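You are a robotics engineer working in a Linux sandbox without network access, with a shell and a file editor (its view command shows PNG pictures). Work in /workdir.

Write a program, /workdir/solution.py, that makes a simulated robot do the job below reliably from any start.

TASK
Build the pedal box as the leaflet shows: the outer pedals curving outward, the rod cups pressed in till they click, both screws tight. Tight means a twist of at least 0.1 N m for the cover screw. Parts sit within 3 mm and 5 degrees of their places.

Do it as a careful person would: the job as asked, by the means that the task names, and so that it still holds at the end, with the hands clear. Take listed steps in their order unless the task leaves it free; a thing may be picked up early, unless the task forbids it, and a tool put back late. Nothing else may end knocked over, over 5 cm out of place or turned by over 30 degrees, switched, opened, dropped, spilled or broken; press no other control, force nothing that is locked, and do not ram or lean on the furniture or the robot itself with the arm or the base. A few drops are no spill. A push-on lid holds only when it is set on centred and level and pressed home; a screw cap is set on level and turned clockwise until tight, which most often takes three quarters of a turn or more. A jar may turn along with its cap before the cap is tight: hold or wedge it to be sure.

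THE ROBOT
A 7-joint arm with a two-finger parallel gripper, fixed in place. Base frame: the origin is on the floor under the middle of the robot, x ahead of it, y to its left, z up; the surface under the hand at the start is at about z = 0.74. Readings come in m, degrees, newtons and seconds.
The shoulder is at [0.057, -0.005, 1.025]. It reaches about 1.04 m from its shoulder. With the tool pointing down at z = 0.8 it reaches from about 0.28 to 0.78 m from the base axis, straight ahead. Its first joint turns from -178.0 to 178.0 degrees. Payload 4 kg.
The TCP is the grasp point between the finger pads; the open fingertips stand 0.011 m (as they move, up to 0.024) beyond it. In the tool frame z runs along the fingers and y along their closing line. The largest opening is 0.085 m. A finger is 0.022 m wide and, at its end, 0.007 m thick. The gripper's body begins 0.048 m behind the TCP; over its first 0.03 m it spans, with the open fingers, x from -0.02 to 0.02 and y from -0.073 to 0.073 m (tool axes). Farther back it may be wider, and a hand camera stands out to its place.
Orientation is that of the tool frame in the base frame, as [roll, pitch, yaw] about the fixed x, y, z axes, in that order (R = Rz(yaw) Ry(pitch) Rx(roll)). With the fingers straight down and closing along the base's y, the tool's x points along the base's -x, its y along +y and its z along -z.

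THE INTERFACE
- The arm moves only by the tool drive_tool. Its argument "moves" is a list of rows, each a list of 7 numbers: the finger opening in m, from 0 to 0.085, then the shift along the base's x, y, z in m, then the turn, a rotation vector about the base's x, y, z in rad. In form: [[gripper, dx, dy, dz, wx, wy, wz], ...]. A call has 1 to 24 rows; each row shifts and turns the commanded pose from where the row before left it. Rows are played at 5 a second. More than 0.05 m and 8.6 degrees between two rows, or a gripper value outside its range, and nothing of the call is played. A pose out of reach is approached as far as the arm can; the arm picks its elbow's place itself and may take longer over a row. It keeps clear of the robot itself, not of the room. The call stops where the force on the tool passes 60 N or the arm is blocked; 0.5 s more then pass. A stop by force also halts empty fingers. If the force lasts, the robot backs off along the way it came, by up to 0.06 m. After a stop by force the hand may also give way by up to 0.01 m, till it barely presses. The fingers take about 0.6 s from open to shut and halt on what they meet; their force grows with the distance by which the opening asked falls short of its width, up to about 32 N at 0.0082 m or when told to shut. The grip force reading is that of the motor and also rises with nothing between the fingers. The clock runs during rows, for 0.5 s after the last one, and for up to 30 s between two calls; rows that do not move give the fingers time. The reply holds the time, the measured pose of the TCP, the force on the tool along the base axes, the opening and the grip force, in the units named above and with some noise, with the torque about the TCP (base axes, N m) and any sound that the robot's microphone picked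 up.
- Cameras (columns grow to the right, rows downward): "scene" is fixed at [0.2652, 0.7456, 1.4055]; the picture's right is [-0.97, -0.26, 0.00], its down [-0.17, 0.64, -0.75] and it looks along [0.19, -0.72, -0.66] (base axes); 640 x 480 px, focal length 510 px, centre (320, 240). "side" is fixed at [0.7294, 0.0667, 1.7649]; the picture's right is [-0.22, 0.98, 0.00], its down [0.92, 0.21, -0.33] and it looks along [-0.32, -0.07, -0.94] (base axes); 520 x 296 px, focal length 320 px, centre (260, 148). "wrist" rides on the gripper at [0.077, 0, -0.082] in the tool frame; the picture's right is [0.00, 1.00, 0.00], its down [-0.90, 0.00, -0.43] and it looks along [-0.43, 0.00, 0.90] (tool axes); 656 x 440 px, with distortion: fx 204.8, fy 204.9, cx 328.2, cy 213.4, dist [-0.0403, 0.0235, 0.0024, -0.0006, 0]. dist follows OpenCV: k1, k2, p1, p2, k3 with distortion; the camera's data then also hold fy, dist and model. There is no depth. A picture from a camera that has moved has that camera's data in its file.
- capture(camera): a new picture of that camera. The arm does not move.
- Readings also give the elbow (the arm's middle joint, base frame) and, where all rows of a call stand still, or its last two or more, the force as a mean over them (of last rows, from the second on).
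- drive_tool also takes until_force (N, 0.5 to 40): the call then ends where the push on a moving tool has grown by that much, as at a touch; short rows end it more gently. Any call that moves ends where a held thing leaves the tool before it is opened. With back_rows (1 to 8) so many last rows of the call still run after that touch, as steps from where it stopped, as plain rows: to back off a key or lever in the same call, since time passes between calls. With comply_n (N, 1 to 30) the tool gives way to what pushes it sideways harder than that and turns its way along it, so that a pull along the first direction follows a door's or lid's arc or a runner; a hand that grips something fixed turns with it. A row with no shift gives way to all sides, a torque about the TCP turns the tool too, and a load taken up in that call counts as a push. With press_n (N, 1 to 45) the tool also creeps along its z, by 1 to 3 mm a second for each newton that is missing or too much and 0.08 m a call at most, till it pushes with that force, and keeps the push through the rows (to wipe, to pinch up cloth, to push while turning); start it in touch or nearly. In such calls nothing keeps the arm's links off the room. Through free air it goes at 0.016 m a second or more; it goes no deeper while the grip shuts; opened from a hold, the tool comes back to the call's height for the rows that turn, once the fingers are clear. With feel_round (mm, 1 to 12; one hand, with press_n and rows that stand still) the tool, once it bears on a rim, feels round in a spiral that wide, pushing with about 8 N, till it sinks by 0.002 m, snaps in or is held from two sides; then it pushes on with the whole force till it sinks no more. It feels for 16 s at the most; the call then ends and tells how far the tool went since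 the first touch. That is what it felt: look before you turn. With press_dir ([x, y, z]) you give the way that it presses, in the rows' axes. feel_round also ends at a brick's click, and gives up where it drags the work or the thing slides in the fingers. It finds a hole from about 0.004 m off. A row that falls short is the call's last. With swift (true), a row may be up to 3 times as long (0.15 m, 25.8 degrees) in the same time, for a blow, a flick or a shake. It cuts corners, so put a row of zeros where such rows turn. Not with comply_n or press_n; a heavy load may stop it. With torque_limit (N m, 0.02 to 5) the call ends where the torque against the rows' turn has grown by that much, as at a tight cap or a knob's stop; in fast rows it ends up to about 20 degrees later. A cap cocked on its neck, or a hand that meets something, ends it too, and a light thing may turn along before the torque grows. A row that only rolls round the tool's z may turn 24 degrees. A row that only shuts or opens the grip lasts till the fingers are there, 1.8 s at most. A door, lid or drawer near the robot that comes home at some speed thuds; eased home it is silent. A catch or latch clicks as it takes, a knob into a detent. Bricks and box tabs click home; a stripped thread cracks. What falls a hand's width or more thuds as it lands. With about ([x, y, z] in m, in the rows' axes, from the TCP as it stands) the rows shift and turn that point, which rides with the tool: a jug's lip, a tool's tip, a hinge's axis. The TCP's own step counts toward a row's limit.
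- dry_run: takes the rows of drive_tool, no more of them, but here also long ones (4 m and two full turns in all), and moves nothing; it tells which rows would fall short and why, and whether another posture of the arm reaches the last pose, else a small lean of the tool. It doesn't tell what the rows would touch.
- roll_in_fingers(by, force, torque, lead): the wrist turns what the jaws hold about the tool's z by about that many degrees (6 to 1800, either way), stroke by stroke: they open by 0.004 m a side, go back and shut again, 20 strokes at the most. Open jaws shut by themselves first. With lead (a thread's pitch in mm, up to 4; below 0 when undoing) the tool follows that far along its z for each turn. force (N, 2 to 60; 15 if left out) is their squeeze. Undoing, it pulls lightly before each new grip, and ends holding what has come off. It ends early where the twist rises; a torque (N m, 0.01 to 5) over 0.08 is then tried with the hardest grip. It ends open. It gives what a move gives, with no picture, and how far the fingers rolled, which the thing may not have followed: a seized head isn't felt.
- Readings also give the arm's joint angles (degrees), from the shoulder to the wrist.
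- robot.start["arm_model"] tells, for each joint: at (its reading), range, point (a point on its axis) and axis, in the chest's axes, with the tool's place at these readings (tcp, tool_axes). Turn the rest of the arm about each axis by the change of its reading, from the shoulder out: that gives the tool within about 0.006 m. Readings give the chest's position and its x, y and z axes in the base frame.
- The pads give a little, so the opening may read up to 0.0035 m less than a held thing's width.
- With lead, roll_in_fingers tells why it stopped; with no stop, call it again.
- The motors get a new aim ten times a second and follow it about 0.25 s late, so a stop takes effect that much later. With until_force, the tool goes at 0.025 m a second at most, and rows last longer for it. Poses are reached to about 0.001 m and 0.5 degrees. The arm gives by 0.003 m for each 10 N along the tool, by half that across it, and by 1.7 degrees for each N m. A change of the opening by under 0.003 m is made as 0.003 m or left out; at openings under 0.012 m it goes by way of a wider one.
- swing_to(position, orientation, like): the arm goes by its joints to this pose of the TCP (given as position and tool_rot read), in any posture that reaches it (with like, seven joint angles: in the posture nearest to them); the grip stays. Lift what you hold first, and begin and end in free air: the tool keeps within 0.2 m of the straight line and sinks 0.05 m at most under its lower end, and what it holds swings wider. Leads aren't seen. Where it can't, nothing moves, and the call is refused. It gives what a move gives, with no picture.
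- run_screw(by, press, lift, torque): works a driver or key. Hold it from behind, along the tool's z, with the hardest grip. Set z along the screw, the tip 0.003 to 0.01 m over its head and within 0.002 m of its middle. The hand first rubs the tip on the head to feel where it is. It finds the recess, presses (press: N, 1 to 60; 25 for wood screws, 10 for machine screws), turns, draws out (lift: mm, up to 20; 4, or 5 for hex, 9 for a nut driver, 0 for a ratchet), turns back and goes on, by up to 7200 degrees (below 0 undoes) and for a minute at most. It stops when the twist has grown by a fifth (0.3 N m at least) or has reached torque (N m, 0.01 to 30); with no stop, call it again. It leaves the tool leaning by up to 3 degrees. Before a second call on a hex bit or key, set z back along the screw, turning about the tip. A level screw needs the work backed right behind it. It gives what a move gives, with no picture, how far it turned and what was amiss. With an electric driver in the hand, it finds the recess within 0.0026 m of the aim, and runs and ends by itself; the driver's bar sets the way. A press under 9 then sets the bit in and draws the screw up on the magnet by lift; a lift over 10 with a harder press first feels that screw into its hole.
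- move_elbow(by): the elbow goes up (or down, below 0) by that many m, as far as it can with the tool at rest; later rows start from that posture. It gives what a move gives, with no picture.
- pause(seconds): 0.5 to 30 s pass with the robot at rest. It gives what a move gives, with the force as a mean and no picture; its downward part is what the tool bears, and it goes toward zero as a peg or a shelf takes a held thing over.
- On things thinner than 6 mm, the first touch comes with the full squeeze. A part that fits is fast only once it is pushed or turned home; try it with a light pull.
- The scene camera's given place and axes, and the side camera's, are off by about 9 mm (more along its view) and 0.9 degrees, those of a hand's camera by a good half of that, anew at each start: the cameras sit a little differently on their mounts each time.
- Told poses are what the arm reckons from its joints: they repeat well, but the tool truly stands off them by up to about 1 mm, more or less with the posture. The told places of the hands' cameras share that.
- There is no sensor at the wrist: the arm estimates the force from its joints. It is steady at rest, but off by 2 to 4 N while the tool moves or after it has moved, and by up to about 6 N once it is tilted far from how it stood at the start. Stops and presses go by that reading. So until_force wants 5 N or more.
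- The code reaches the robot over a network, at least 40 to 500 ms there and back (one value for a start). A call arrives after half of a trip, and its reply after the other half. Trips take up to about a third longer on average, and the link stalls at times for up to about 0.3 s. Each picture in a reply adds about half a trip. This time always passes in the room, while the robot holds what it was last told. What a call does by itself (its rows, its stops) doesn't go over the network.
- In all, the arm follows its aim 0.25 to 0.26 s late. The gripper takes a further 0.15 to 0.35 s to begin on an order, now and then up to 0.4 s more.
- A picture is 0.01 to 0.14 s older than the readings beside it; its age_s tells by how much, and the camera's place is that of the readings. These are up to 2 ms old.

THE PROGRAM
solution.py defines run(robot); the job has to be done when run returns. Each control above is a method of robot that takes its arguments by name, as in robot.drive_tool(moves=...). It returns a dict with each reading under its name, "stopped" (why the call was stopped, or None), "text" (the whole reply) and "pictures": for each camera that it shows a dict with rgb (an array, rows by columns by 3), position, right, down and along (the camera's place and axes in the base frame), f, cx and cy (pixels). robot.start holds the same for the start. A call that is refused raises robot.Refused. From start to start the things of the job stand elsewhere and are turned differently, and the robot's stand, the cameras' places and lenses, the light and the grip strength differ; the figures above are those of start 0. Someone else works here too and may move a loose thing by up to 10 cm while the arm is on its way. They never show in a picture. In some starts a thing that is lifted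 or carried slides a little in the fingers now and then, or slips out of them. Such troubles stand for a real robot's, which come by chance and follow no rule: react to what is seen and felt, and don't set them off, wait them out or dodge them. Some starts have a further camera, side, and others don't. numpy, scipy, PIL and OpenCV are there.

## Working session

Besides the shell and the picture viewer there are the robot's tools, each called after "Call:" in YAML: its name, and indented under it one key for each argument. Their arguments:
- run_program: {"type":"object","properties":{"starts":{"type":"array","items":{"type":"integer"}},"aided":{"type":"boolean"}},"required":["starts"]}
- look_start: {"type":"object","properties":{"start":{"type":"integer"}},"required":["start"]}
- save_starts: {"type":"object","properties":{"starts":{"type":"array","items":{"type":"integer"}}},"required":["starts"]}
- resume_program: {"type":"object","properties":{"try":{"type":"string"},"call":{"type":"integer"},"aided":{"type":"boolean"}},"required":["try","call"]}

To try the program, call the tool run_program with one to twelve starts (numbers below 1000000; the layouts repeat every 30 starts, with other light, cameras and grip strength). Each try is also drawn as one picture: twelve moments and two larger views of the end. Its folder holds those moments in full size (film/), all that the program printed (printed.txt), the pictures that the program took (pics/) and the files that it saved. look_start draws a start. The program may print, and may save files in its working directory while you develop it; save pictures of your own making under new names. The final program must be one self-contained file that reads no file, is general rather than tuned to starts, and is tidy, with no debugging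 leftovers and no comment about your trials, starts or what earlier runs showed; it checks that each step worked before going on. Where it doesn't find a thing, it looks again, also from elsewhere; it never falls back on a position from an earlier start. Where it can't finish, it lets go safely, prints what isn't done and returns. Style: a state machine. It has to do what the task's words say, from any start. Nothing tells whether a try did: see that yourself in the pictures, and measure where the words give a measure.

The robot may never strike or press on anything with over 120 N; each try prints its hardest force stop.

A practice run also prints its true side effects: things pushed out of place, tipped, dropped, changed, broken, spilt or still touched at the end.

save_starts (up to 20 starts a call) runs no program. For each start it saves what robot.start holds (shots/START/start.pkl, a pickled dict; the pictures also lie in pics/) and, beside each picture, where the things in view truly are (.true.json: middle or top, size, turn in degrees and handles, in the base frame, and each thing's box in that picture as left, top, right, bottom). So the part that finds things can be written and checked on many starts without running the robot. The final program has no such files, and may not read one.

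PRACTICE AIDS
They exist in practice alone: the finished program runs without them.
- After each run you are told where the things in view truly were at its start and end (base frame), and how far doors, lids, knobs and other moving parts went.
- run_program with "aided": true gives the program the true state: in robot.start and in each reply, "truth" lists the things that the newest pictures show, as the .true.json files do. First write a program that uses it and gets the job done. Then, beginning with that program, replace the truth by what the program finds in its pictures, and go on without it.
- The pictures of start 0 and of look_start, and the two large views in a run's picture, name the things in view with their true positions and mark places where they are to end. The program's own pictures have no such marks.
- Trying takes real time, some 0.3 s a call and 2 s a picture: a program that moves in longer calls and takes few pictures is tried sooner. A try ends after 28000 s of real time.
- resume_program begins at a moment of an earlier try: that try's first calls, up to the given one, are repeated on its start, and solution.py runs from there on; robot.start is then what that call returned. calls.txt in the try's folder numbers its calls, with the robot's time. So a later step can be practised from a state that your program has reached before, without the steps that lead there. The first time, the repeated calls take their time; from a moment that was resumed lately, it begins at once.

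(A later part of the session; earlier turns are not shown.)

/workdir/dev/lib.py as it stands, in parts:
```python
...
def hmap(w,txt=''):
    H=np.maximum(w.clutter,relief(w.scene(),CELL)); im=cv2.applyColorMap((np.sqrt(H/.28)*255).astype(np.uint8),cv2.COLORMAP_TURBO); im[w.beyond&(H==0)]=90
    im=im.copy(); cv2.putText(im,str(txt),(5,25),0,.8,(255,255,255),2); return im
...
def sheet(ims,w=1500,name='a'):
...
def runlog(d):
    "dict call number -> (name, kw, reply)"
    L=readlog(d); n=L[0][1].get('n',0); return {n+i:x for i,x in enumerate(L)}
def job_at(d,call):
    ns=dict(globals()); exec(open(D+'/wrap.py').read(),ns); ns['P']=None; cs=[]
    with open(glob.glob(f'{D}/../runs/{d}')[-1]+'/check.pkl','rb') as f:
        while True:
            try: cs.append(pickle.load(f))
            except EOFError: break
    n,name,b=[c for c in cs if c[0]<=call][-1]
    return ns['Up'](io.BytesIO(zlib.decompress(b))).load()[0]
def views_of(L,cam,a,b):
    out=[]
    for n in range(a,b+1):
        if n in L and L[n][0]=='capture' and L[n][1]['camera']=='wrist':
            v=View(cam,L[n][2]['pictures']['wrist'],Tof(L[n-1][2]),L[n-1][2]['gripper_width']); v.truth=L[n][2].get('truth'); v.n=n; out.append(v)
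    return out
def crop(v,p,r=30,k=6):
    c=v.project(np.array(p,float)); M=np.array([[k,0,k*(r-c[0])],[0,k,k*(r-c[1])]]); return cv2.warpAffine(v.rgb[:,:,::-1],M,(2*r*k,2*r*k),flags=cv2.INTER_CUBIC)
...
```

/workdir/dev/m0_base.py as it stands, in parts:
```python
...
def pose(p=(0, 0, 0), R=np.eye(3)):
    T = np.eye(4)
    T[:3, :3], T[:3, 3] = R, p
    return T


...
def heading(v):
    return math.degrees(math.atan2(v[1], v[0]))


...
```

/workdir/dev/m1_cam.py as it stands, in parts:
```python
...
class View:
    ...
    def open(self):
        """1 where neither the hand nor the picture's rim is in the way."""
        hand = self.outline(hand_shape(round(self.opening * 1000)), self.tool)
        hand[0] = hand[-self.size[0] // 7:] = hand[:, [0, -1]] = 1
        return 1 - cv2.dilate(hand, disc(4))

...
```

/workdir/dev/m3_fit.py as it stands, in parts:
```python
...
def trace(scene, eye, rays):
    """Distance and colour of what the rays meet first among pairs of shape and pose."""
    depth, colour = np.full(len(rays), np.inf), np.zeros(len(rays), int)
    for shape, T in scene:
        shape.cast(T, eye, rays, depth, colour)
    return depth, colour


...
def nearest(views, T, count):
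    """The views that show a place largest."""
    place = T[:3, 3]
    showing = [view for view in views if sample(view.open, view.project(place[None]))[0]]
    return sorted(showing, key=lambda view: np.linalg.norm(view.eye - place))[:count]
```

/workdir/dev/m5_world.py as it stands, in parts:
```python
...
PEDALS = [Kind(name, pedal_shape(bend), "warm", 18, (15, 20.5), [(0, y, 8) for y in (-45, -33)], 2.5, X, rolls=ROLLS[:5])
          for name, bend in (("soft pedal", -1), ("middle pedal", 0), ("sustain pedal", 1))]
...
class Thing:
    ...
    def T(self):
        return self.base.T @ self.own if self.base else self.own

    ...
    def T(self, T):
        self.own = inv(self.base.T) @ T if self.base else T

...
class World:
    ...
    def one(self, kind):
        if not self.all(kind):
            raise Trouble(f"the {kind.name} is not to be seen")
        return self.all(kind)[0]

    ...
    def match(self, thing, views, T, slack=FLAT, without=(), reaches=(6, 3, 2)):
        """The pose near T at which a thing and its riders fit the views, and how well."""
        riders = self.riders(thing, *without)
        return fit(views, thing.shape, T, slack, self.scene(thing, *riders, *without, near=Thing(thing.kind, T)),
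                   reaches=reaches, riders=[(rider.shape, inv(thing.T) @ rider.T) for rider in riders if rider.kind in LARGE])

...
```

Call:
run_program:
  starts: [120,130,131,132,133,134,135,136,137,138,139]
  aided: true

```text
start 120: the program ran to its end; ended at 1777 s after 975 calls; force stops 0; side effects: none; picture: runs/034_start120/film.png
truly, at the start (base frame, m): pedal box middle [0.407, -0.022, 0.772], turned 10.0 degrees; felt buffer middle [0.68, 0.134, 0.749], turned 57.0 degrees; soft pedal middle [0.409, 0.36, 0.748], turned -96.0 degrees; felt buffer middle [0.451, -0.312, 0.749], turned 162.0 degrees; sostenuto pedal middle [0.444, 0.162, 0.747], turned -104.0 degrees; felt buffer middle [0.759, -0.179, 0.749], turned -19.0 degrees; sustain pedal middle [0.419, 0.261, 0.748], turned -90.0 degrees; pedal box cover middle [0.431, -0.194, 0.768], turned -3.0 degrees; rod cup middle [0.654, -0.164, 0.749], turned 139.0 degrees; rod cup middle [0.466, 0.126, 0.749], turned 89.0 degrees; rod cup middle [0.604, -0.224, 0.749], turned 102.0 degrees; cover screw middle [0.684, -0.268, 0.744], turned 22.0 degrees; cover screw middle [0.605, -0.098, 0.744], turned -63.0 degrees; parts block middle [0.608, 0.03, 0.751], turned -90.0 degrees; cross screwdriver middle [0.618, 0.26, 0.755], turned 85.0 degrees
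truly, at the end (base frame, m): pedal box middle [0.407, -0.022, 0.772], turned 9.0 degrees; felt buffer middle [0.345, -0.078, 0.759], turned -71.0 degrees; soft pedal middle [0.34, -0.085, 0.775], turned 10.0 degrees; felt buffer middle [0.414, -0.067, 0.759], turned 172.0 degrees; sostenuto pedal middle [0.416, -0.072, 0.775], turned 9.0 degrees; felt buffer middle [0.483, -0.055, 0.759], turned 12.0 degrees; sustain pedal middle [0.489, -0.06, 0.775], turned 9.0 degrees; pedal box cover middle [0.41, -0.042, 0.824], turned 9.0 degrees; rod cup middle [0.327, 0.021, 0.786], turned 94.0 degrees; rod cup middle [0.466, 0.044, 0.786], turned 100.0 degrees; rod cup middle [0.399, 0.033, 0.786], turned 60.0 degrees; cross screwdriver middle [0.616, 0.26, 0.755], turned 84.0 degrees; parts block middle [0.608, 0.03, 0.751], turned -90.0 degrees; leaflet middle [0.812, 0.073, 0.873], turned -91.0 degrees; hammer head middle [0.558, 0.489, 0.778], turned -180.0 degrees; hammer head middle [0.514, 0.489, 0.778], turned 180.0 degrees
The pedal box is built.

start 130: the program ran to its end; ended at 1755 s after 966 calls; force stops 0; side effects: none; picture: runs/034_start130/film.png
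truly, at the start (base frame, m): pedal box middle [0.471, 0.107, 0.772], turned 172.0 degrees; felt buffer middle [0.649, 0.043, 0.749], turned 154.0 degrees; soft pedal middle [0.476, 0.507, 0.748], turned -102.0 degrees; felt buffer middle [0.548, -0.208, 0.749], turned -11.0 degrees; sostenuto pedal middle [0.455, 0.328, 0.747], turned -89.0 degrees; felt buffer middle [0.669, -0.052, 0.749], turned 179.0 degrees; sustain pedal middle [0.469, 0.411, 0.748], turned -90.0 degrees; pedal box cover middle [0.494, -0.072, 0.768], turned 3.0 degrees; rod cup middle [0.724, -0.026, 0.749], turned -175.0 degrees; rod cup middle [0.384, 0.371, 0.749], turned -70.0 degrees; rod cup middle [0.398, 0.238, 0.749], turned 46.0 degrees; cover screw middle [0.638, 0.327, 0.744], turned 162.0 degrees; cover screw middle [0.459, 0.231, 0.744], turned -171.0 degrees; parts block middle [0.658, 0.18, 0.751], turned -90.0 degrees; black plug middle [0.392, -0.261, 0.747], turned 0.0 degrees; red plug middle [0.47, -0.273, 0.747], turned 0.0 degrees
truly, at the end (base frame, m): pedal box middle [0.471, 0.107, 0.772], turned 172.0 degrees; felt buffer middle [0.548, 0.141, 0.759], turned 84.0 degrees; soft pedal middle [0.417, 0.568, 0.748], turned -103.0 degrees; felt buffer middle [0.478, 0.151, 0.759], turned 97.0 degrees; sostenuto pedal middle [0.479, 0.157, 0.775], turned 171.0 degrees; sustain pedal middle [0.404, 0.168, 0.775], turned 172.0 degrees; pedal box cover middle [0.494, -0.072, 0.768], turned 3.0 degrees; rod cup middle [0.724, -0.026, 0.749], turned -175.0 degrees; rod cup middle [0.384, 0.371, 0.749], turned -70.0 degrees; rod cup middle [0.677, 0.02, 0.749], turned -50.0 degrees; cover screw middle [0.638, 0.327, 0.744], turned 162.0 degrees; cover screw middle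 [0.36, 0.469, 0.744], turned -83.0 degrees; parts block middle [0.658, 0.18, 0.751], turned -90.0 degrees; leaflet middle [0.868, 0.187, 0.873], turned -85.0 degrees; red plug middle [0.47, -0.273, 0.747], turned 0.0 degrees; yellow plug middle [0.509, -0.279, 0.747], turned 0.0 degrees
fit_pedal: the fingers did not close on the soft pedal
lay_screw_down: no way to grip the next part was found
lay_screw_down: no way to grip the next part was found
lay_screw_down: no way to grip the next part was found
lay_screw_down: no way to grip the next part was found
lay_screw_down: no way to grip the next part was found
lay_screw_down: no way to grip the next part was found
lay_screw_down: no way to grip the next part was found
lay_screw_down: no way to grip the next part was found
lay_screw_down: no way to grip the next part was found
lay_screw_down: no way to grip the next part was found
Not done: 1 pedals to fit, 3 rod cups to press in, 1 cover to put on, 2 screws to set in

start 131: the program ran to its end; ended at 1693 s after 956 calls; force stops 0; side effects: none; picture: runs/034_start131/film.png
truly, at the start (base frame, m): pedal box middle [0.502, 0.166, 0.772], turned -100.0 degrees; felt buffer middle [0.673, -0.065, 0.749], turned 124.0 degrees; soft pedal middle [0.444, 0.511, 0.748], turned -79.0 degrees; felt buffer middle [0.75, -0.113, 0.749], turned -61.0 degrees; sostenuto pedal middle [0.483, 0.354, 0.747], turned -87.0 degrees; felt buffer middle [0.638, -0.01, 0.749], turned -128.0 degrees; sustain pedal middle [0.458, 0.411, 0.748], turned -87.0 degrees; pedal box cover middle [0.453, -0.104, 0.768], turned 156.0 degrees; rod cup middle [0.564, 0.423, 0.761], turned 81.0 degrees; rod cup middle [0.432, 0.35, 0.763], turned 3.0 degrees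; rod cup middle [0.443, 0.385, 0.749], turned -45.0 degrees; cover screw middle [0.674, -0.13, 0.744], turned 160.0 degrees; cover screw middle [0.656, 0.055, 0.744], turned 18.0 degrees; yellow plug middle [0.509, -0.279, 0.747], turned 0.0 degrees; red plug middle [0.47, -0.273, 0.747], turned 0.0 degrees; black plug middle [0.392, -0.261, 0.747], turned 0.0 degrees
truly, at the end (base frame, m): pedal box middle [0.502, 0.166, 0.772], turned -100.0 degrees; felt buffer middle [0.471, 0.242, 0.759], turned -85.0 degrees; soft pedal middle [0.466, 0.249, 0.775], turned -101.0 degrees; sostenuto pedal middle [0.453, 0.175, 0.775], turned -100.0 degrees; sustain pedal middle [0.439, 0.101, 0.775], turned -101.0 degrees; pedal box cover middle [0.483, 0.17, 0.824], turned -100.0 degrees; rod cup middle [0.57, 0.223, 0.786], turned -73.0 degrees; rod cup middle [0.558, 0.156, 0.786], turned -17.0 degrees; rod cup middle [0.545, 0.085, 0.786], turned -20.0 degrees; cross screwdriver middle [0.748, 0.389, 0.752], turned 84.0 degrees; leaflet middle [0.875, 0.252, 0.873], turned -91.0 degrees; parts block middle [0.658, 0.18, 0.751], turned -90.0 degrees; hammer head middle [0.608, 0.638, 0.778], turned -180.0 degrees; hammer head middle [0.564, 0.638, 0.778], turned 180.0 degrees; hammer head middle [0.52, 0.638, 0.778], turned 180.0 degrees; peg board middle [0.52, 0.64, 0.761], turned -90.0 degrees
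tighten: the screwdriver has slipped out of the fingers
The pedal box is built.

start 132: the program ran to its end; ended at 2067 s after 1083 calls; force stops 0; side effects: none; picture: runs/034_start132/film.png
truly, at the start (base frame, m): pedal box middle [0.475, 0.187, 0.772], turned 176.0 degrees; felt buffer middle [0.648, -0.104, 0.749], turned 76.0 degrees; soft pedal middle [0.463, 0.509, 0.748], turned -75.0 degrees; felt buffer middle [0.498, -0.177, 0.749], turned 158.0 degrees; sostenuto pedal middle [0.468, 0.337, 0.747], turned -97.0 degrees; felt buffer middle [0.68, -0.016, 0.749], turned -70.0 degrees; sustain pedal middle [0.469, 0.411, 0.748], turned -90.0 degrees; pedal box cover middle [0.464, -0.054, 0.768], turned -2.0 degrees; rod cup middle [0.695, 0.142, 0.749], turned -50.0 degrees; rod cup middle [0.493, 0.492, 0.753], turned -78.0 degrees; rod cup middle [0.651, 0.007, 0.749], turned -43.0 degrees; cover screw middle [0.44, 0.049, 0.744], turned -147.0 degrees; cover screw middle [0.695, 0.284, 0.744], turned -15.0 degrees; parts block middle [0.646, 0.142, 0.751], turned -90.0 degrees; cross screwdriver middle [0.701, 0.415, 0.755], turned 93.0 degrees; hammer head middle [0.432, 0.639, 0.778], turned -180.0 degrees
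truly, at the end (base frame, m): pedal box middle [0.474, 0.187, 0.772], turned 175.0 degrees; felt buffer middle [0.478, 0.232, 0.759], turned 86.0 degrees; soft pedal middle [0.553, 0.232, 0.775], turned 175.0 degrees; felt buffer middle [0.408, 0.237, 0.759], turned 71.0 degrees; sostenuto pedal middle [0.478, 0.238, 0.775], turned 175.0 degrees; felt buffer middle [0.548, 0.226, 0.759], turned -76.0 degrees; sustain pedal middle [0.403, 0.244, 0.775], turned 176.0 degrees; pedal box cover middle [0.476, 0.207, 0.824], turned -5.0 degrees; rod cup middle [0.539, 0.126, 0.786], turned -92.0 degrees; rod cup middle [0.47, 0.131, 0.786], turned -89.0 degrees; rod cup middle [0.4, 0.137, 0.786], turned -17.0 degrees; cover screw middle [0.36, 0.217, 0.803], turned 71.0 degrees; cross screwdriver middle [0.699, 0.415, 0.755], turned 93.0 degrees; parts block middle [0.646, 0.142, 0.751], turned -90.0 degrees; leaflet middle [0.87, 0.161, 0.873], turned -90.0 degrees; hammer head middle [0.608, 0.639, 0.778], turned -180.0 degrees
fit_felt: the arm was stopped on its way (the held thing left the tool; the commanded pose is now the measured one)
The pedal box is built.

start 133: the program ran to its end; ended at 2735 s after 1671 calls; force stops 0; side effects: none; picture: runs/034_start133/film.png
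truly, at the start (base frame, m): pedal box middle [0.391, 0.05, 0.772], turned 94.0 degrees; felt buffer middle [0.658, 0.217, 0.749], turned -11.0 degrees; soft pedal middle [0.441, 0.376, 0.748], turned -90.0 degrees; felt buffer middle [0.742, -0.198, 0.749], turned -161.0 degrees; sostenuto pedal middle [0.445, 0.233, 0.747], turned -92.0 degrees; felt buffer middle [0.658, -0.119, 0.749], turned -60.0 degrees; sustain pedal middle [0.419, 0.311, 0.748], turned -90.0 degrees; pedal box cover middle [0.403, -0.171, 0.768], turned 0.0 degrees; rod cup middle [0.553, 0.009, 0.749], turned 147.0 degrees; rod cup middle [0.46, 0.431, 0.749], turned -178.0 degrees; rod cup middle [0.614, 0.133, 0.749], turned 137.0 degrees; cover screw middle [0.698, -0.202, 0.744], turned 2.0 degrees; cover screw middle [0.353, -0.271, 0.744], turned -119.0 degrees; cross screwdriver middle [0.612, 0.305, 0.755], turned 90.0 degrees; parts block middle [0.652, 0.062, 0.751], turned -89.0 degrees; hammer head middle [0.514, 0.539, 0.778], turned 180.0 degrees
truly, at the end (base frame, m): pedal box middle [0.39, 0.05, 0.772], turned 94.0 degrees; felt buffer middle [0.439, -0.017, 0.759], turned -158.0 degrees; soft pedal middle [0.446, -0.023, 0.775], turned 93.0 degrees; felt buffer middle [0.431, 0.123, 0.759], turned -45.0 degrees; sostenuto pedal middle [0.441, 0.054, 0.775], turned 94.0 degrees; felt buffer middle [0.436, 0.052, 0.759], turned -26.0 degrees; sustain pedal middle [0.436, 0.127, 0.775], turned 94.0 degrees; pedal box cover middle [0.41, 0.051, 0.824], turned 94.0 degrees; rod cup middle [0.33, 0.115, 0.786], turned 133.0 degrees; rod cup middle [0.339, -0.023, 0.786], turned 12.0 degrees; rod cup middle [0.335, 0.047, 0.786], turned 97.0 degrees; cross screwdriver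 middle [0.612, 0.306, 0.755], turned 90.0 degrees; parts block middle [0.652, 0.062, 0.751], turned -89.0 degrees; leaflet middle [0.806, 0.113, 0.873], turned -95.0 degrees; hammer head middle [0.558, 0.539, 0.778], turned -180.0 degrees; hammer head middle [0.514, 0.539, 0.778], turned 180.0 degrees
fit_felt: the felt has slipped out of the fingers
lay_screw_down: no way to grip the next part was found
fit_pedal: the middle pedal has slipped out of the fingers
fit_screw: the arm was stopped on its way (the held thing left the tool; the commanded pose is now the measured one)
fit_screw: the arm was stopped on its way (the held thing left the tool; the commanded pose is now the measured one)
fit_screw: the arm was stopped on its way (the held thing left the tool; the commanded pose is now the measured one)
tighten: the arm was stopped on its way (the held thing left the tool; the commanded pose is now the measured one)
The pedal box is built.

start 134: the program ran to its end; ended at 1951 s after 1077 calls; force stops 0; side effects: none; picture: runs/034_start134/film.png
truly, at the start (base frame, m): pedal box middle [0.529, 0.081, 0.772], turned 23.0 degrees; felt buffer middle [0.766, -0.033, 0.749], turned 11.0 degrees; soft pedal middle [0.522, 0.472, 0.748], turned -95.0 degrees; felt buffer middle [0.763, -0.101, 0.749], turned -53.0 degrees; sostenuto pedal middle [0.531, 0.294, 0.747], turned -87.0 degrees; felt buffer middle [0.714, -0.134, 0.749], turned 2.0 degrees; sustain pedal middle [0.543, 0.383, 0.748], turned -87.0 degrees; pedal box cover middle [0.532, -0.105, 0.768], turned 0.0 degrees; rod cup middle [0.607, 0.463, 0.763], turned -32.0 degrees; rod cup middle [0.621, 0.236, 0.749], turned 145.0 degrees; rod cup middle [0.441, 0.237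, 0.749], turned -105.0 degrees; cover screw middle [0.581, 0.235, 0.744], turned -102.0 degrees; cover screw middle [0.779, 0.098, 0.744], turned -71.0 degrees; red plug middle [0.52, -0.323, 0.747], turned 0.0 degrees; black plug middle [0.442, -0.311, 0.747], turned 0.0 degrees; yellow plug middle [0.559, -0.329, 0.747], turned 0.0 degrees
truly, at the end (base frame, m): pedal box middle [0.529, 0.08, 0.772], turned 23.0 degrees; felt buffer middle [0.611, 0.066, 0.759], turned 95.0 degrees; soft pedal middle [0.479, 0.004, 0.775], turned 23.0 degrees; felt buffer middle [0.546, 0.039, 0.759], turned 30.0 degrees; sostenuto pedal middle [0.548, 0.033, 0.775], turned 22.0 degrees; felt buffer middle [0.482, 0.011, 0.759], turned 85.0 degrees; sustain pedal middle [0.619, 0.063, 0.775], turned 23.0 degrees; pedal box cover middle [0.537, 0.062, 0.824], turned 23.0 degrees; rod cup middle [0.443, 0.105, 0.786], turned 100.0 degrees; rod cup middle [0.571, 0.159, 0.786], turned -75.0 degrees; rod cup middle [0.508, 0.132, 0.786], turned 99.0 degrees; cover screw middle [0.644, 0.107, 0.803], turned -87.0 degrees; cover screw middle [0.43, 0.017, 0.803], turned 17.0 degrees; cross screwdriver middle [0.76, 0.364, 0.755], turned 80.0 degrees; parts block middle [0.708, 0.13, 0.751], turned -90.0 degrees; leaflet middle [0.912, 0.168, 0.873], turned -90.0 degrees
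fit_screw: the arm was stopped on its way (the held thing left the tool; the commanded pose is now the measured one)
The pedal box is built.

start 135: the program ran to its end; ended at 1731 s after 948 calls; force stops 0; side effects: none; picture: runs/034_start135/film.png
truly, at the start (base frame, m): pedal box middle [0.485, 0.18, 0.772], turned -90.0 degrees; felt buffer middle [0.338, 0.184, 0.749], turned 46.0 degrees; soft pedal middle [0.439, 0.499, 0.748], turned -81.0 degrees; felt buffer middle [0.69, 0.235, 0.749], turned 87.0 degrees; sostenuto pedal middle [0.441, 0.352, 0.747], turned -90.0 degrees; felt buffer middle [0.667, -0.128, 0.749], turned -35.0 degrees; sustain pedal middle [0.419, 0.411, 0.748], turned -90.0 degrees; pedal box cover middle [0.447, -0.037, 0.768], turned -4.0 degrees; rod cup middle [0.498, 0.534, 0.749], turned -148.0 degrees; rod cup middle [0.656, 0.335, 0.749], turned 105.0 degrees; rod cup middle [0.346, 0.234, 0.749], turned -104.0 degrees; cover screw middle [0.687, 0.276, 0.744], turned -156.0 degrees; cover screw middle [0.43, -0.175, 0.744], turned -156.0 degrees; hammer head middle [0.382, 0.639, 0.778], turned -180.0 degrees; hammer head middle [0.426, 0.639, 0.778], turned -180.0 degrees; hammer head middle [0.47, 0.639, 0.778], turned -180.0 degrees
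truly, at the end (base frame, m): pedal box middle [0.485, 0.18, 0.772], turned -90.0 degrees; felt buffer middle [0.44, 0.25, 0.759], turned 61.0 degrees; soft pedal middle [0.434, 0.255, 0.775], turned -90.0 degrees; felt buffer middle [0.44, 0.18, 0.759], turned -153.0 degrees; sostenuto pedal middle [0.434, 0.181, 0.775], turned -90.0 degrees; felt buffer middle [0.44, 0.11, 0.759], turned 85.0 degrees; sustain pedal middle [0.434, 0.104, 0.775], turned -90.0 degrees; pedal box cover middle [0.465, 0.18, 0.824], turned 90.0 degrees; rod cup middle [0.541, 0.11, 0.786], turned -6.0 degrees; rod cup middle [0.541, 0.181, 0.786], turned -22.0 degrees; rod cup middle [0.541, 0.25, 0.786], turned -37.0 degrees; cover screw middle [0.465, 0.064, 0.803], turned 60.0 degrees; cover screw middle [0.465, 0.296, 0.803], turned 27.0 degrees; cross screwdriver middle [0.607, 0.414, 0.755], turned 91.0 degrees; parts block middle [0.608, 0.18, 0.751], turned -90.0 degrees; leaflet middle [0.827, 0.172, 0.873], turned -92.0 degrees
fit_pedal: the fingers did not close on the sustain pedal
The pedal box is built.

start 136: the program ran to its end; ended at 3029 s after 1890 calls; force stops 0; side effects: none; picture: runs/034_start136/film.png
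truly, at the start (base frame, m): pedal box middle [0.485, 0.13, 0.772], turned -90.0 degrees; felt buffer middle [0.619, -0.168, 0.749], turned 3.0 degrees; soft pedal middle [0.437, 0.452, 0.748], turned -97.0 degrees; felt buffer middle [0.637, -0.035, 0.749], turned -138.0 degrees; sostenuto pedal middle [0.439, 0.303, 0.747], turned -87.0 degrees; felt buffer middle [0.612, -0.081, 0.749], turned -82.0 degrees; sustain pedal middle [0.407, 0.391, 0.748], turned -97.0 degrees; pedal box cover middle [0.424, -0.08, 0.768], turned -179.0 degrees; rod cup middle [0.418, 0.353, 0.749], turned 106.0 degrees; rod cup middle [0.543, 0.384, 0.749], turned 66.0 degrees; rod cup middle [0.604, -0.123, 0.749], turned -10.0 degrees; cover screw middle [0.672, 0.243, 0.744], turned 81.0 degrees; cover screw middle [0.366, 0.064, 0.744], turned -66.0 degrees; parts block middle [0.608, 0.13, 0.751], turned -90.0 degrees; cross screwdriver middle [0.623, 0.373, 0.755], turned 77.0 degrees; leaflet middle [0.808, 0.134, 0.873], turned -92.0 degrees
truly, at the end (base frame, m): pedal box middle [0.485, 0.13, 0.772], turned -90.0 degrees; felt buffer middle [0.441, 0.06, 0.759], turned 102.0 degrees; soft pedal middle [0.434, 0.205, 0.775], turned -90.0 degrees; felt buffer middle [0.441, 0.131, 0.759], turned -34.0 degrees; sostenuto pedal middle [0.434, 0.132, 0.775], turned -90.0 degrees; felt buffer middle [0.441, 0.2, 0.759], turned -117.0 degrees; sustain pedal middle [0.434, 0.056, 0.775], turned -90.0 degrees; pedal box cover middle [0.465, 0.13, 0.824], turned -90.0 degrees; rod cup middle [0.541, 0.131, 0.786], turned 167.0 degrees; rod cup middle [0.541, 0.199, 0.786], turned 164.0 degrees; rod cup middle [0.541, 0.061, 0.786], turned -6.0 degrees; cross screwdriver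 middle [0.622, 0.373, 0.755], turned 74.0 degrees; parts block middle [0.608, 0.13, 0.751], turned -90.0 degrees; leaflet middle [0.808, 0.134, 0.873], turned -92.0 degrees; hammer head middle [0.558, 0.589, 0.778], turned -180.0 degrees; hammer head middle [0.514, 0.589, 0.778], turned 180.0 degrees
fit_felt: the felt has slipped out of the fingers
fit_felt: the hand was stopped short of its aim (stopped in row 7: the held thing left the tool; the commanded pose is now the measured one)
fit_cup: the rod cup does not go into its seat
fit_cup: the rod cup does not go into its seat
fit_cup: the rod cup does not go into its seat
fit_cup: the rod cup does not go into its seat
The pedal box is built.

start 137: the program ran to its end; ended at 3507 s after 2159 calls; force stops 0; side effects: none; picture: runs/034_start137/film.png
truly, at the start (base frame, m): pedal box middle [0.514, 0.255, 0.772], turned 180.0 degrees; felt buffer middle [0.768, 0.181, 0.749], turned 59.0 degrees; soft pedal middle [0.538, 0.563, 0.748], turned -83.0 degrees; felt buffer middle [0.774, -0.025, 0.749], turned -49.0 degrees; sostenuto pedal middle [0.491, 0.377, 0.747], turned -91.0 degrees; felt buffer middle [0.648, 0.133, 0.749], turned -134.0 degrees; sustain pedal middle [0.519, 0.461, 0.748], turned -90.0 degrees; pedal box cover middle [0.579, -0.003, 0.768], turned -176.0 degrees; rod cup middle [0.581, 0.446, 0.751], turned -77.0 degrees; rod cup middle [0.475, 0.34, 0.753], turned -161.0 degrees; rod cup middle [0.582, 0.135, 0.749], turned 90.0 degrees; cover screw middle [0.542, 0.135, 0.744], turned -14.0 degrees; cover screw middle [0.635, 0.399, 0.744], turned 152.0 degrees
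truly, at the end (base frame, m): pedal box middle [0.514, 0.255, 0.772], turned 180.0 degrees; felt buffer middle [0.444, 0.301, 0.759], turned -16.0 degrees; soft pedal middle [0.589, 0.306, 0.775], turned 180.0 degrees; felt buffer middle [0.515, 0.3, 0.759], turned -96.0 degrees; sostenuto pedal middle [0.514, 0.306, 0.775], turned -180.0 degrees; felt buffer middle [0.584, 0.299, 0.759], turned 165.0 degrees; sustain pedal middle [0.439, 0.307, 0.775], turned 180.0 degrees; pedal box cover middle [0.514, 0.275, 0.824], turned 180.0 degrees; rod cup middle [0.515, 0.199, 0.786], turned -123.0 degrees; rod cup middle [0.444, 0.2, 0.786], turned 153.0 degrees; rod cup middle [0.583, 0.199, 0.786], turned -109.0 degrees; cover screw middle [0.631, 0.274, 0.803], turned -109.0 degrees; cover screw middle [0.399, 0.276, 0.803], turned 10.0 degrees; cross screwdriver middle [0.419, 0.167, 0.796], turned -96.0 degrees; parts block middle [0.708, 0.23, 0.751], turned -90.0 degrees; red plug middle [0.52, -0.223, 0.747], turned 0.0 degrees
fit_pedal: the hand was stopped short of its aim (stopped in row 5: the held thing left the tool; the commanded pose is now the measured one)
fit_screw: the screw has slipped out of the fingers
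fit_screw: the arm was stopped on its way (the held thing left the tool; the commanded pose is now the measured one)
tighten: the arm was stopped on its way (the held thing left the tool; the commanded pose is now the measured one)
tighten: the screwdriver is not to be seen
tighten: the screwdriver is not to be seen
tighten: the screwdriver is not to be seen
tighten: the screwdriver's tip is not to be seen
tighten: the screwdriver's tip is not to be seen
tighten: the screwdriver's tip is not to be seen
tighten: the screwdriver's tip is not to be seen
tighten: the screwdriver's tip is not to be seen
Not done: 2 screws to tighten, 1 screwdriver to put back

start 138: the program ran to its end; ended at 2352 s after 1452 calls; force stops 0; side effects: none; picture: runs/034_start138/film.png
truly, at the start (base frame, m): pedal box middle [0.529, 0.076, 0.772], turned -86.0 degrees; felt buffer middle [0.412, -0.057, 0.749], turned 93.0 degrees; soft pedal middle [0.47, 0.378, 0.748], turned -91.0 degrees; felt buffer middle [0.829, -0.145, 0.749], turned -50.0 degrees; sostenuto pedal middle [0.491, 0.252, 0.747], turned -90.0 degrees; felt buffer middle [0.681, -0.155, 0.749], turned -147.0 degrees; sustain pedal middle [0.469, 0.311, 0.748], turned -90.0 degrees; pedal box cover middle [0.471, -0.18, 0.768], turned -11.0 degrees; rod cup middle [0.653, -0.106, 0.749], turned 127.0 degrees; rod cup middle [0.4, 0.22, 0.749], turned -10.0 degrees; rod cup middle [0.696, 0.133, 0.749], turned -146.0 degrees; cover screw middle [0.708, 0.022, 0.744], turned -40.0 degrees; cover screw middle [0.686, -0.05, 0.744], turned 101.0 degrees; hammer head middle [0.432, 0.538, 0.778], turned -180.0 degrees; hammer head middle [0.476, 0.538, 0.778], turned -180.0 degrees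; hammer head middle [0.52, 0.538, 0.778], turned 180.0 degrees
truly, at the end (base frame, m): pedal box middle [0.528, 0.076, 0.772], turned -87.0 degrees; felt buffer middle [0.48, 0.143, 0.759], turned -101.0 degrees; soft pedal middle [0.473, 0.149, 0.775], turned -86.0 degrees; felt buffer middle [0.487, 0.003, 0.759], turned -13.0 degrees; sostenuto pedal middle [0.477, 0.073, 0.775], turned -87.0 degrees; felt buffer middle [0.484, 0.074, 0.759], turned -131.0 degrees; sustain pedal middle [0.482, -0.001, 0.775], turned -87.0 degrees; pedal box cover middle [0.509, 0.075, 0.824], turned 93.0 degrees; rod cup middle [0.58, 0.15, 0.786], turned -37.0 degrees; rod cup middle [0.588, 0.01, 0.786], turned 113.0 degrees; rod cup middle [0.584, 0.078, 0.786], turned -67.0 degrees; cover screw middle [0.515, -0.041, 0.803], turned -176.0 degrees; cover screw middle [0.502, 0.191, 0.803], turned -124.0 degrees; cross screwdriver middle [0.679, 0.348, 0.755], turned 84.0 degrees; parts block middle [0.658, 0.08, 0.751], turned -90.0 degrees; leaflet middle [0.85, 0.128, 0.873], turned -86.0 degrees
fit_felt: the fingers did not close on the felt
fit_cup: the rod cup does not go into its seat
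run_down: the fingertips do not come down on the cover beside the screw
run_down: the fingertips do not come down on the cover beside the screw
The pedal box is built.

start 139: the program ran to its end; ended at 1808 s after 1055 calls; force stops 0; side effects: none; picture: runs/034_start139/film.png
truly, at the start (base frame, m): pedal box middle [0.535, 0.13, 0.772], turned -90.0 degrees; felt buffer middle [0.353, 0.057, 0.749], turned 152.0 degrees; soft pedal middle [0.473, 0.466, 0.748], turned -91.0 degrees; felt buffer middle [0.739, 0.115, 0.749], turned -29.0 degrees; sostenuto pedal middle [0.491, 0.302, 0.747], turned -90.0 degrees; felt buffer middle [0.687, -0.045, 0.749], turned 121.0 degrees; sustain pedal middle [0.469, 0.361, 0.748], turned -90.0 degrees; pedal box cover middle [0.444, -0.153, 0.768], turned 11.0 degrees; rod cup middle [0.426, 0.032, 0.749], turned -15.0 degrees; rod cup middle [0.584, -0.042, 0.749], turned 40.0 degrees; rod cup middle [0.693, 0.006, 0.749], turned -114.0 degrees; cover screw middle [0.389, 0.16, 0.744], turned -160.0 degrees; cover screw middle [0.733, 0.18, 0.744], turned 138.0 degrees; parts block middle [0.658, 0.13, 0.751], turned -90.0 degrees
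truly, at the end (base frame, m): pedal box middle [0.535, 0.13, 0.772], turned -90.0 degrees; felt buffer middle [0.49, 0.06, 0.759], turned -27.0 degrees; soft pedal middle [0.484, 0.206, 0.775], turned -90.0 degrees; felt buffer middle [0.49, 0.13, 0.759], turned 88.0 degrees; sostenuto pedal middle [0.484, 0.131, 0.775], turned -91.0 degrees; felt buffer middle [0.49, 0.2, 0.759], turned -105.0 degrees; sustain pedal middle [0.484, 0.055, 0.775], turned -91.0 degrees; pedal box cover middle [0.515, 0.13, 0.824], turned 90.0 degrees; rod cup middle [0.591, 0.2, 0.786], turned -86.0 degrees; rod cup middle [0.591, 0.059, 0.786], turned -42.0 degrees; rod cup middle [0.591, 0.129, 0.786], turned -70.0 degrees; cover screw middle [0.515, 0.246, 0.803], turned -112.0 degrees; cross screwdriver middle [0.709, 0.324, 0.755], turned 90.0 degrees; parts block middle [0.658, 0.13, 0.751], turned -90.0 degrees; leaflet middle [0.882, 0.073, 0.873], turned -90.0 degrees; hammer head middle [0.608, 0.589, 0.778], turned -180.0 degrees
fit_pedal: the middle pedal has slipped out of the fingers
The pedal box is built.
```

```bash
cd /workdir; python dev/fin.py '034*' 2>&1 | cut -c1-200; grep -n "" runs/034_start130/trace.txt | sed -n '/TAKE soft/,$p' | head -30 | cut -c1-170
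```

```text
44:[255 475s] TAKE soft pedal at [0.478, 0.506, 0.747] (348,0,0) c0/2
45:[264 487s]   confirm True moved[0.5, -0.3, 0.0] up1.00 err[-1, 0, -1] tilt0
46:[271 500s] TROUBLE the fingers did not close on the soft pedal
47:[271 500s] == recover
48:[272 502s] == survey
49:[329 597s] stock missing [] cpu 100
50:[329 597s] TAKE sustain pedal at [0.471, 0.411, 0.747] (180,0,0) c0/2
51:[339 623s]   confirm True moved[0.4, 0.0, 0.0] up1.00 err[-2, 0, -1] tilt0
52:[349 640s]   load 0.73 d[0.0, -0.1, -0.1] r[-0.0, 0.3, -0.2] err[-2, 0, 0] tilt0
53:[349 640s]   took (180,0,0) w17.9 c0
54:[356 652s]   load 0.66 d[0.5, -0.0, 0.4] r[-0.0, -1.3, 0.3] err[0, 1, 0] tilt0
55:[356 652s]   box 0.49 moved[-0.1, -0.3] err[0, 0, 0] tilt0
56:[359 656s]   load 0.57 d[-0.2, -0.1, 0.3] r[-0.0, 0.6, -0.1] err[0, 1, -1] tilt1
57:[363 664s]   lower -0.4 (82,-1,0) F[0.9, -2.8, -2.4]
58:[371 674s]   sits 0.72 d[0.9, -0.9, -0.5] err[0, 2, 0] tilt0
59:[371 674s] TAKE middle pedal at [0.457, 0.329, 0.747] (182,0,0) c0/2
60:[381 691s]   confirm True moved[-0.3, -0.2, 0.0] up1.00 err[-1, 0, 0] tilt0
61:[390 706s]   load 0.71 d[-0.1, -0.0, -0.0] r[0.0, 0.5, -0.1] err[-1, 0, -1] tilt0
62:[390 706s]   took (181,0,0) w17.9 c0
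63:[397 719s]   load 0.7 d[-0.9, -0.0, 0.2] r[0.0, -0.8, -0.3] err[0, 2, -1] tilt0
64:[397 719s]   box 0.45 moved[0.2, 0.2] err[0, 0, 0] tilt0
65:[400 722s]   load 0.62 d[0.8, -0.0, 0.1] r[0.0, 0.2, 0.1] err[0, 1, -1] tilt1
66:[404 731s]   lower -1.0 (81,0,0) F[-0.3, 0.1, 0.7]
67:[413 744s]   sits 0.71 d[0.7, 1.1, -0.6] err[0, 1, -1] tilt0
68:[413 744s] TROUBLE no way to grip the next part was found
69:[413 744s] == recover
70:[414 746s] == survey
71:[475 848s] stock missing [] cpu 112
72:[475 848s] TROUBLE no way to grip the next part was found
73:[475 848s] == recover
```

View /workdir/runs/034_start130/film/11_1755s.png

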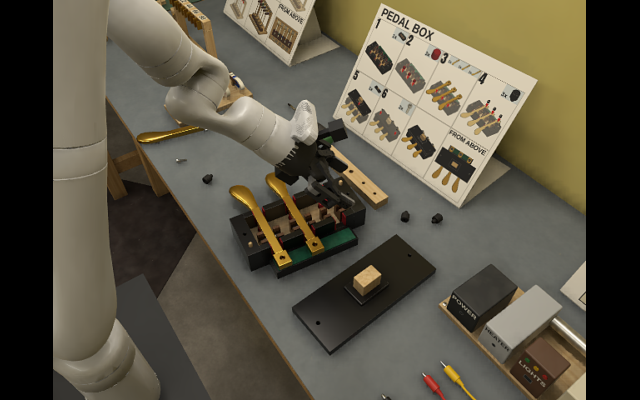

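```bash
cd /workdir/dev; cat > /tmp/v.py <<'EOF'
from lib import *
L=runlog('034_start130'); j=job_at('034_start130',476); w=j.world
V=views_of(L,j.arm.camera,414,476); p=w.one(PEDALS[0]); print(p.T[:3,3],heading(p.T[:3,1]))
vs=nearest(V,p.T,3)
sheet([cv2.resize(hmap(w),None,fx=1.5,fy=1.5,interpolation=0)]+[v.rgb[:,:,::-1] for v in vs])
print([ (t['name'],t['centre'],t.get('size')) for v in vs[:1] for t in v.truth if t['centre'][1]>.5])
EOF
PYTHONPATH=. python /tmp/v.py
```

```text
Traceback (most recent call last):
  File "/tmp/v.py", line 1, in <module>
    from lib import *
  File "/workdir/dev/lib.py", line 5, in <module>
    for f in sorted(glob.glob(D+'/m[0-9]*_*.py')): exec(compile(open(f).read(),f,'exec'))
                                                   ~~~~^^^^^^^^^^^^^^^^^^^^^^^^^^^^^^^^^^
  File "/workdir/dev/m0_base.py", line 8, in <module>
    import cv2
ModuleNotFoundError: No module named 'cv2'
```

```bash
cd /workdir/dev; cp /tmp/v.py v.py; python v.py
```

```text
[0.4628 0.5515 0.74  ] -12.78518922600213
[('soft pedal', [0.417, 0.568, 0.748], [0.053, 0.246, 0.015]), ('hammer head', [0.432, 0.639, 0.778], [0.011, 0.077, 0.034]), ('hammer head', [0.476, 0.639, 0.778], [0.011, 0.077, 0.022]), ('hammer head', [0.52, 0.639, 0.778], [0.011, 0.077, 0.017])]
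```

View /workdir/tmp/a.png

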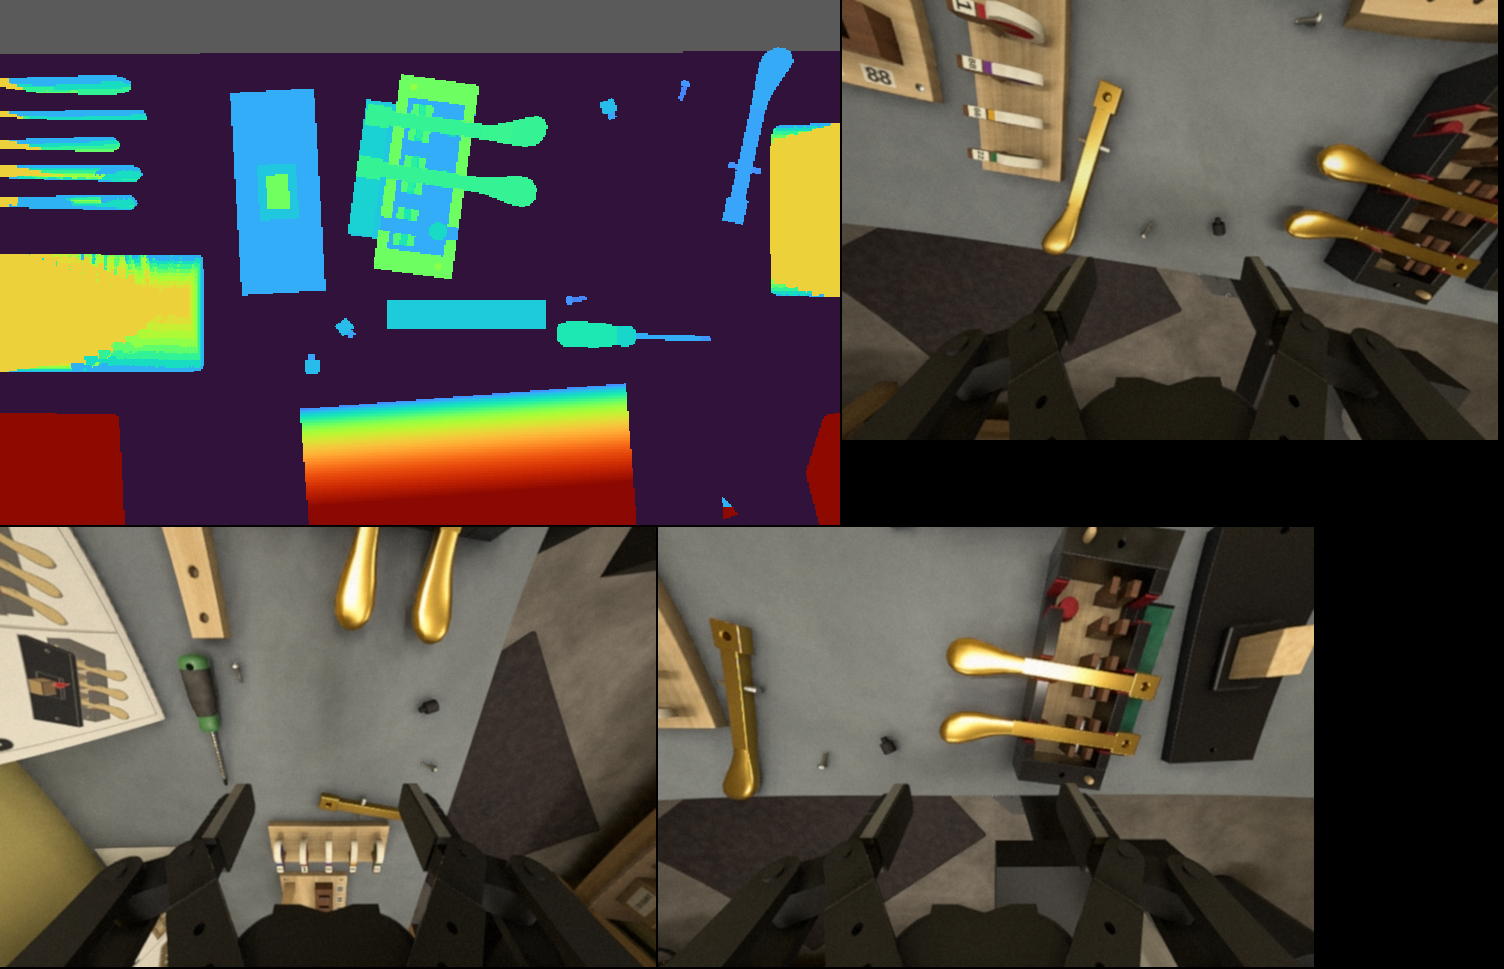

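```bash
cd /workdir; sed -n '/TAKE screwdriver/,$p' runs/034_start137/trace.txt | grep -v "== " | head -40 | cut -c1-170; cd dev; cat > v.py <<'EOF'
from lib import *
import re
R='034_start137'; L=runlog(R)
tr=open(glob.glob(f'../runs/{R}')[0]+'/trace.txt').read().split('\n')
n=[int(re.match(r'\[(\d+)',l)[1]) for l in tr if 'stock missing' in l and 'screwdriver' in l]; print(n)
j=job_at(R,n[0]); V=views_of(L,j.arm.camera,n[0]-60,n[0]); T=pose((.419,.167,.796))
print([t for t in V[-1].truth if 'driver' in t['name']])
sheet([crop(v,T[:3,3],120,2) for v in nearest(V,T,6)])
EOF
python v.py
```

```text
[1080 1925s] TAKE screwdriver at [0.703, 0.482, 0.752] (273,-52,0) c2/3
[1094 1948s]   confirm True moved[-0.3, -0.2, 0.0] up0.06 err[0, -1, -3] tilt0
[1103 1962s]   load 0.63 d[0.0, 0.0, 0.0] r[0.0, 0.0, 0.0] err[-1, 0, -3] tilt1
[1103 1962s]   took (273,-46,0) w33.3 c0
[1113 1977s]   load 0.54 d[0.0, 0.0, 0.0] r[0.0, 0.0, 0.0] err[3, 1, 1] tilt87
[1113 1977s]   box 0.74 moved[0.2, 0.8] err[0, 1, 0] tilt0
[1122 1995s]   tip d[0.1, 1.2, 0.1]
[1123 1997s]    stop: the held thing left the tool; the commanded pose is now the measured one
[1123 1997s] TROUBLE the arm was stopped on its way (the held thing left the tool; the commanded pose is now the measured one)
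[1182 2076s] stock missing ['screwdriver'] cpu 159
[1242 2163s] stock missing ['screwdriver'] cpu 165
[1242 2163s] TROUBLE the screwdriver is not to be seen
[1303 2251s] stock missing ['screwdriver'] cpu 171
[1364 2338s] stock missing ['screwdriver'] cpu 176
[1364 2338s] TROUBLE the screwdriver is not to be seen
[1426 2429s] stock missing ['screwdriver'] cpu 181
[1485 2518s] stock missing ['screwdriver'] cpu 186
[1485 2518s] TROUBLE the screwdriver is not to be seen
[1546 2608s] stock missing ['screwdriver'] cpu 192
[1607 2695s] stock missing [] cpu 198
[1607 2695s] TAKE screwdriver at [0.43, 0.195, 0.807] (82,-25,0) c0/2
[1623 2721s]   confirm True moved[-0.1, 0.8, -1.0] up0.65 err[4, -1, 0] tilt93
[1638 2750s]   load 0.38 d[4.2, 0.0, -1.4] r[0.2, 0.4, 0.1] err[4, 3, 0] tilt93
[1638 2750s]   took (262,20,0) w29.7 c1
[1646 2764s]   load 0.52 d[1.0, 0.0, -1.6] r[0.1, -0.3, 0.1] err[3, -3, 4] tilt87
[1646 2764s]   box 0.75 moved[0.5, 0.3] err[0, 1, 0] tilt0
[1649 2769s] TROUBLE the screwdriver's tip is not to be seen
[1650 2770s]  down at [0.419, 0.119, 0.739]
[1654 2777s]   load 0.69 d[0.5, -0.0, -0.9] r[-0.1, -0.3, -0.1] err[4, 6, 1] tilt93
[1658 2784s]   lower -1.8 (262,20,0) F[0.1, 0.2, 3.9]
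[1718 2862s] stock missing [] cpu 205
[1718 2862s] TAKE screwdriver at [0.428, 0.188, 0.803] (82,-25,0) c0/2
[1732 2883s]   confirm True moved[-0.3, -0.2, -0.0] up0.62 err[4, 0, 0] tilt96
[1747 2911s]   load 0.55 d[4.6, -0.1, -2.1] r[-0.3, 0.4, -0.2] err[4, 5, 0] tilt95
[1747 2911s]   took (262,20,0) w29.7 c1
[1755 2925s]   load 0.7 d[0.2, 0.1, -0.4] r[0.4, 0.5, 0.2] err[4, -3, 4] tilt86
[1755 2925s]   box 0.78 moved[0.3, 0.2] err[0, 1, 0] tilt0
[1758 2930s] TROUBLE the screwdriver's tip is not to be seen
[1759 2931s]  down at [0.417, 0.108, 0.74]
[1763 2938s]   load 0.68 d[0.3, 0.0, -0.5] r[0.2, -0.2, 0.1] err[5, 6, 0] tilt92
[1182, 1242, 1303, 1364, 1426, 1485, 1546]
[{'name': 'cross screwdriver', 'centre': [0.426, 0.196, 0.806], 'size': [0.204, 0.034, 0.031], 'yaw': -102.0, 'tilt': 93, 'foot_top_z': [0.727, 0.886], 'handles': [[0.436, 0.238, 0.843]]}]
```

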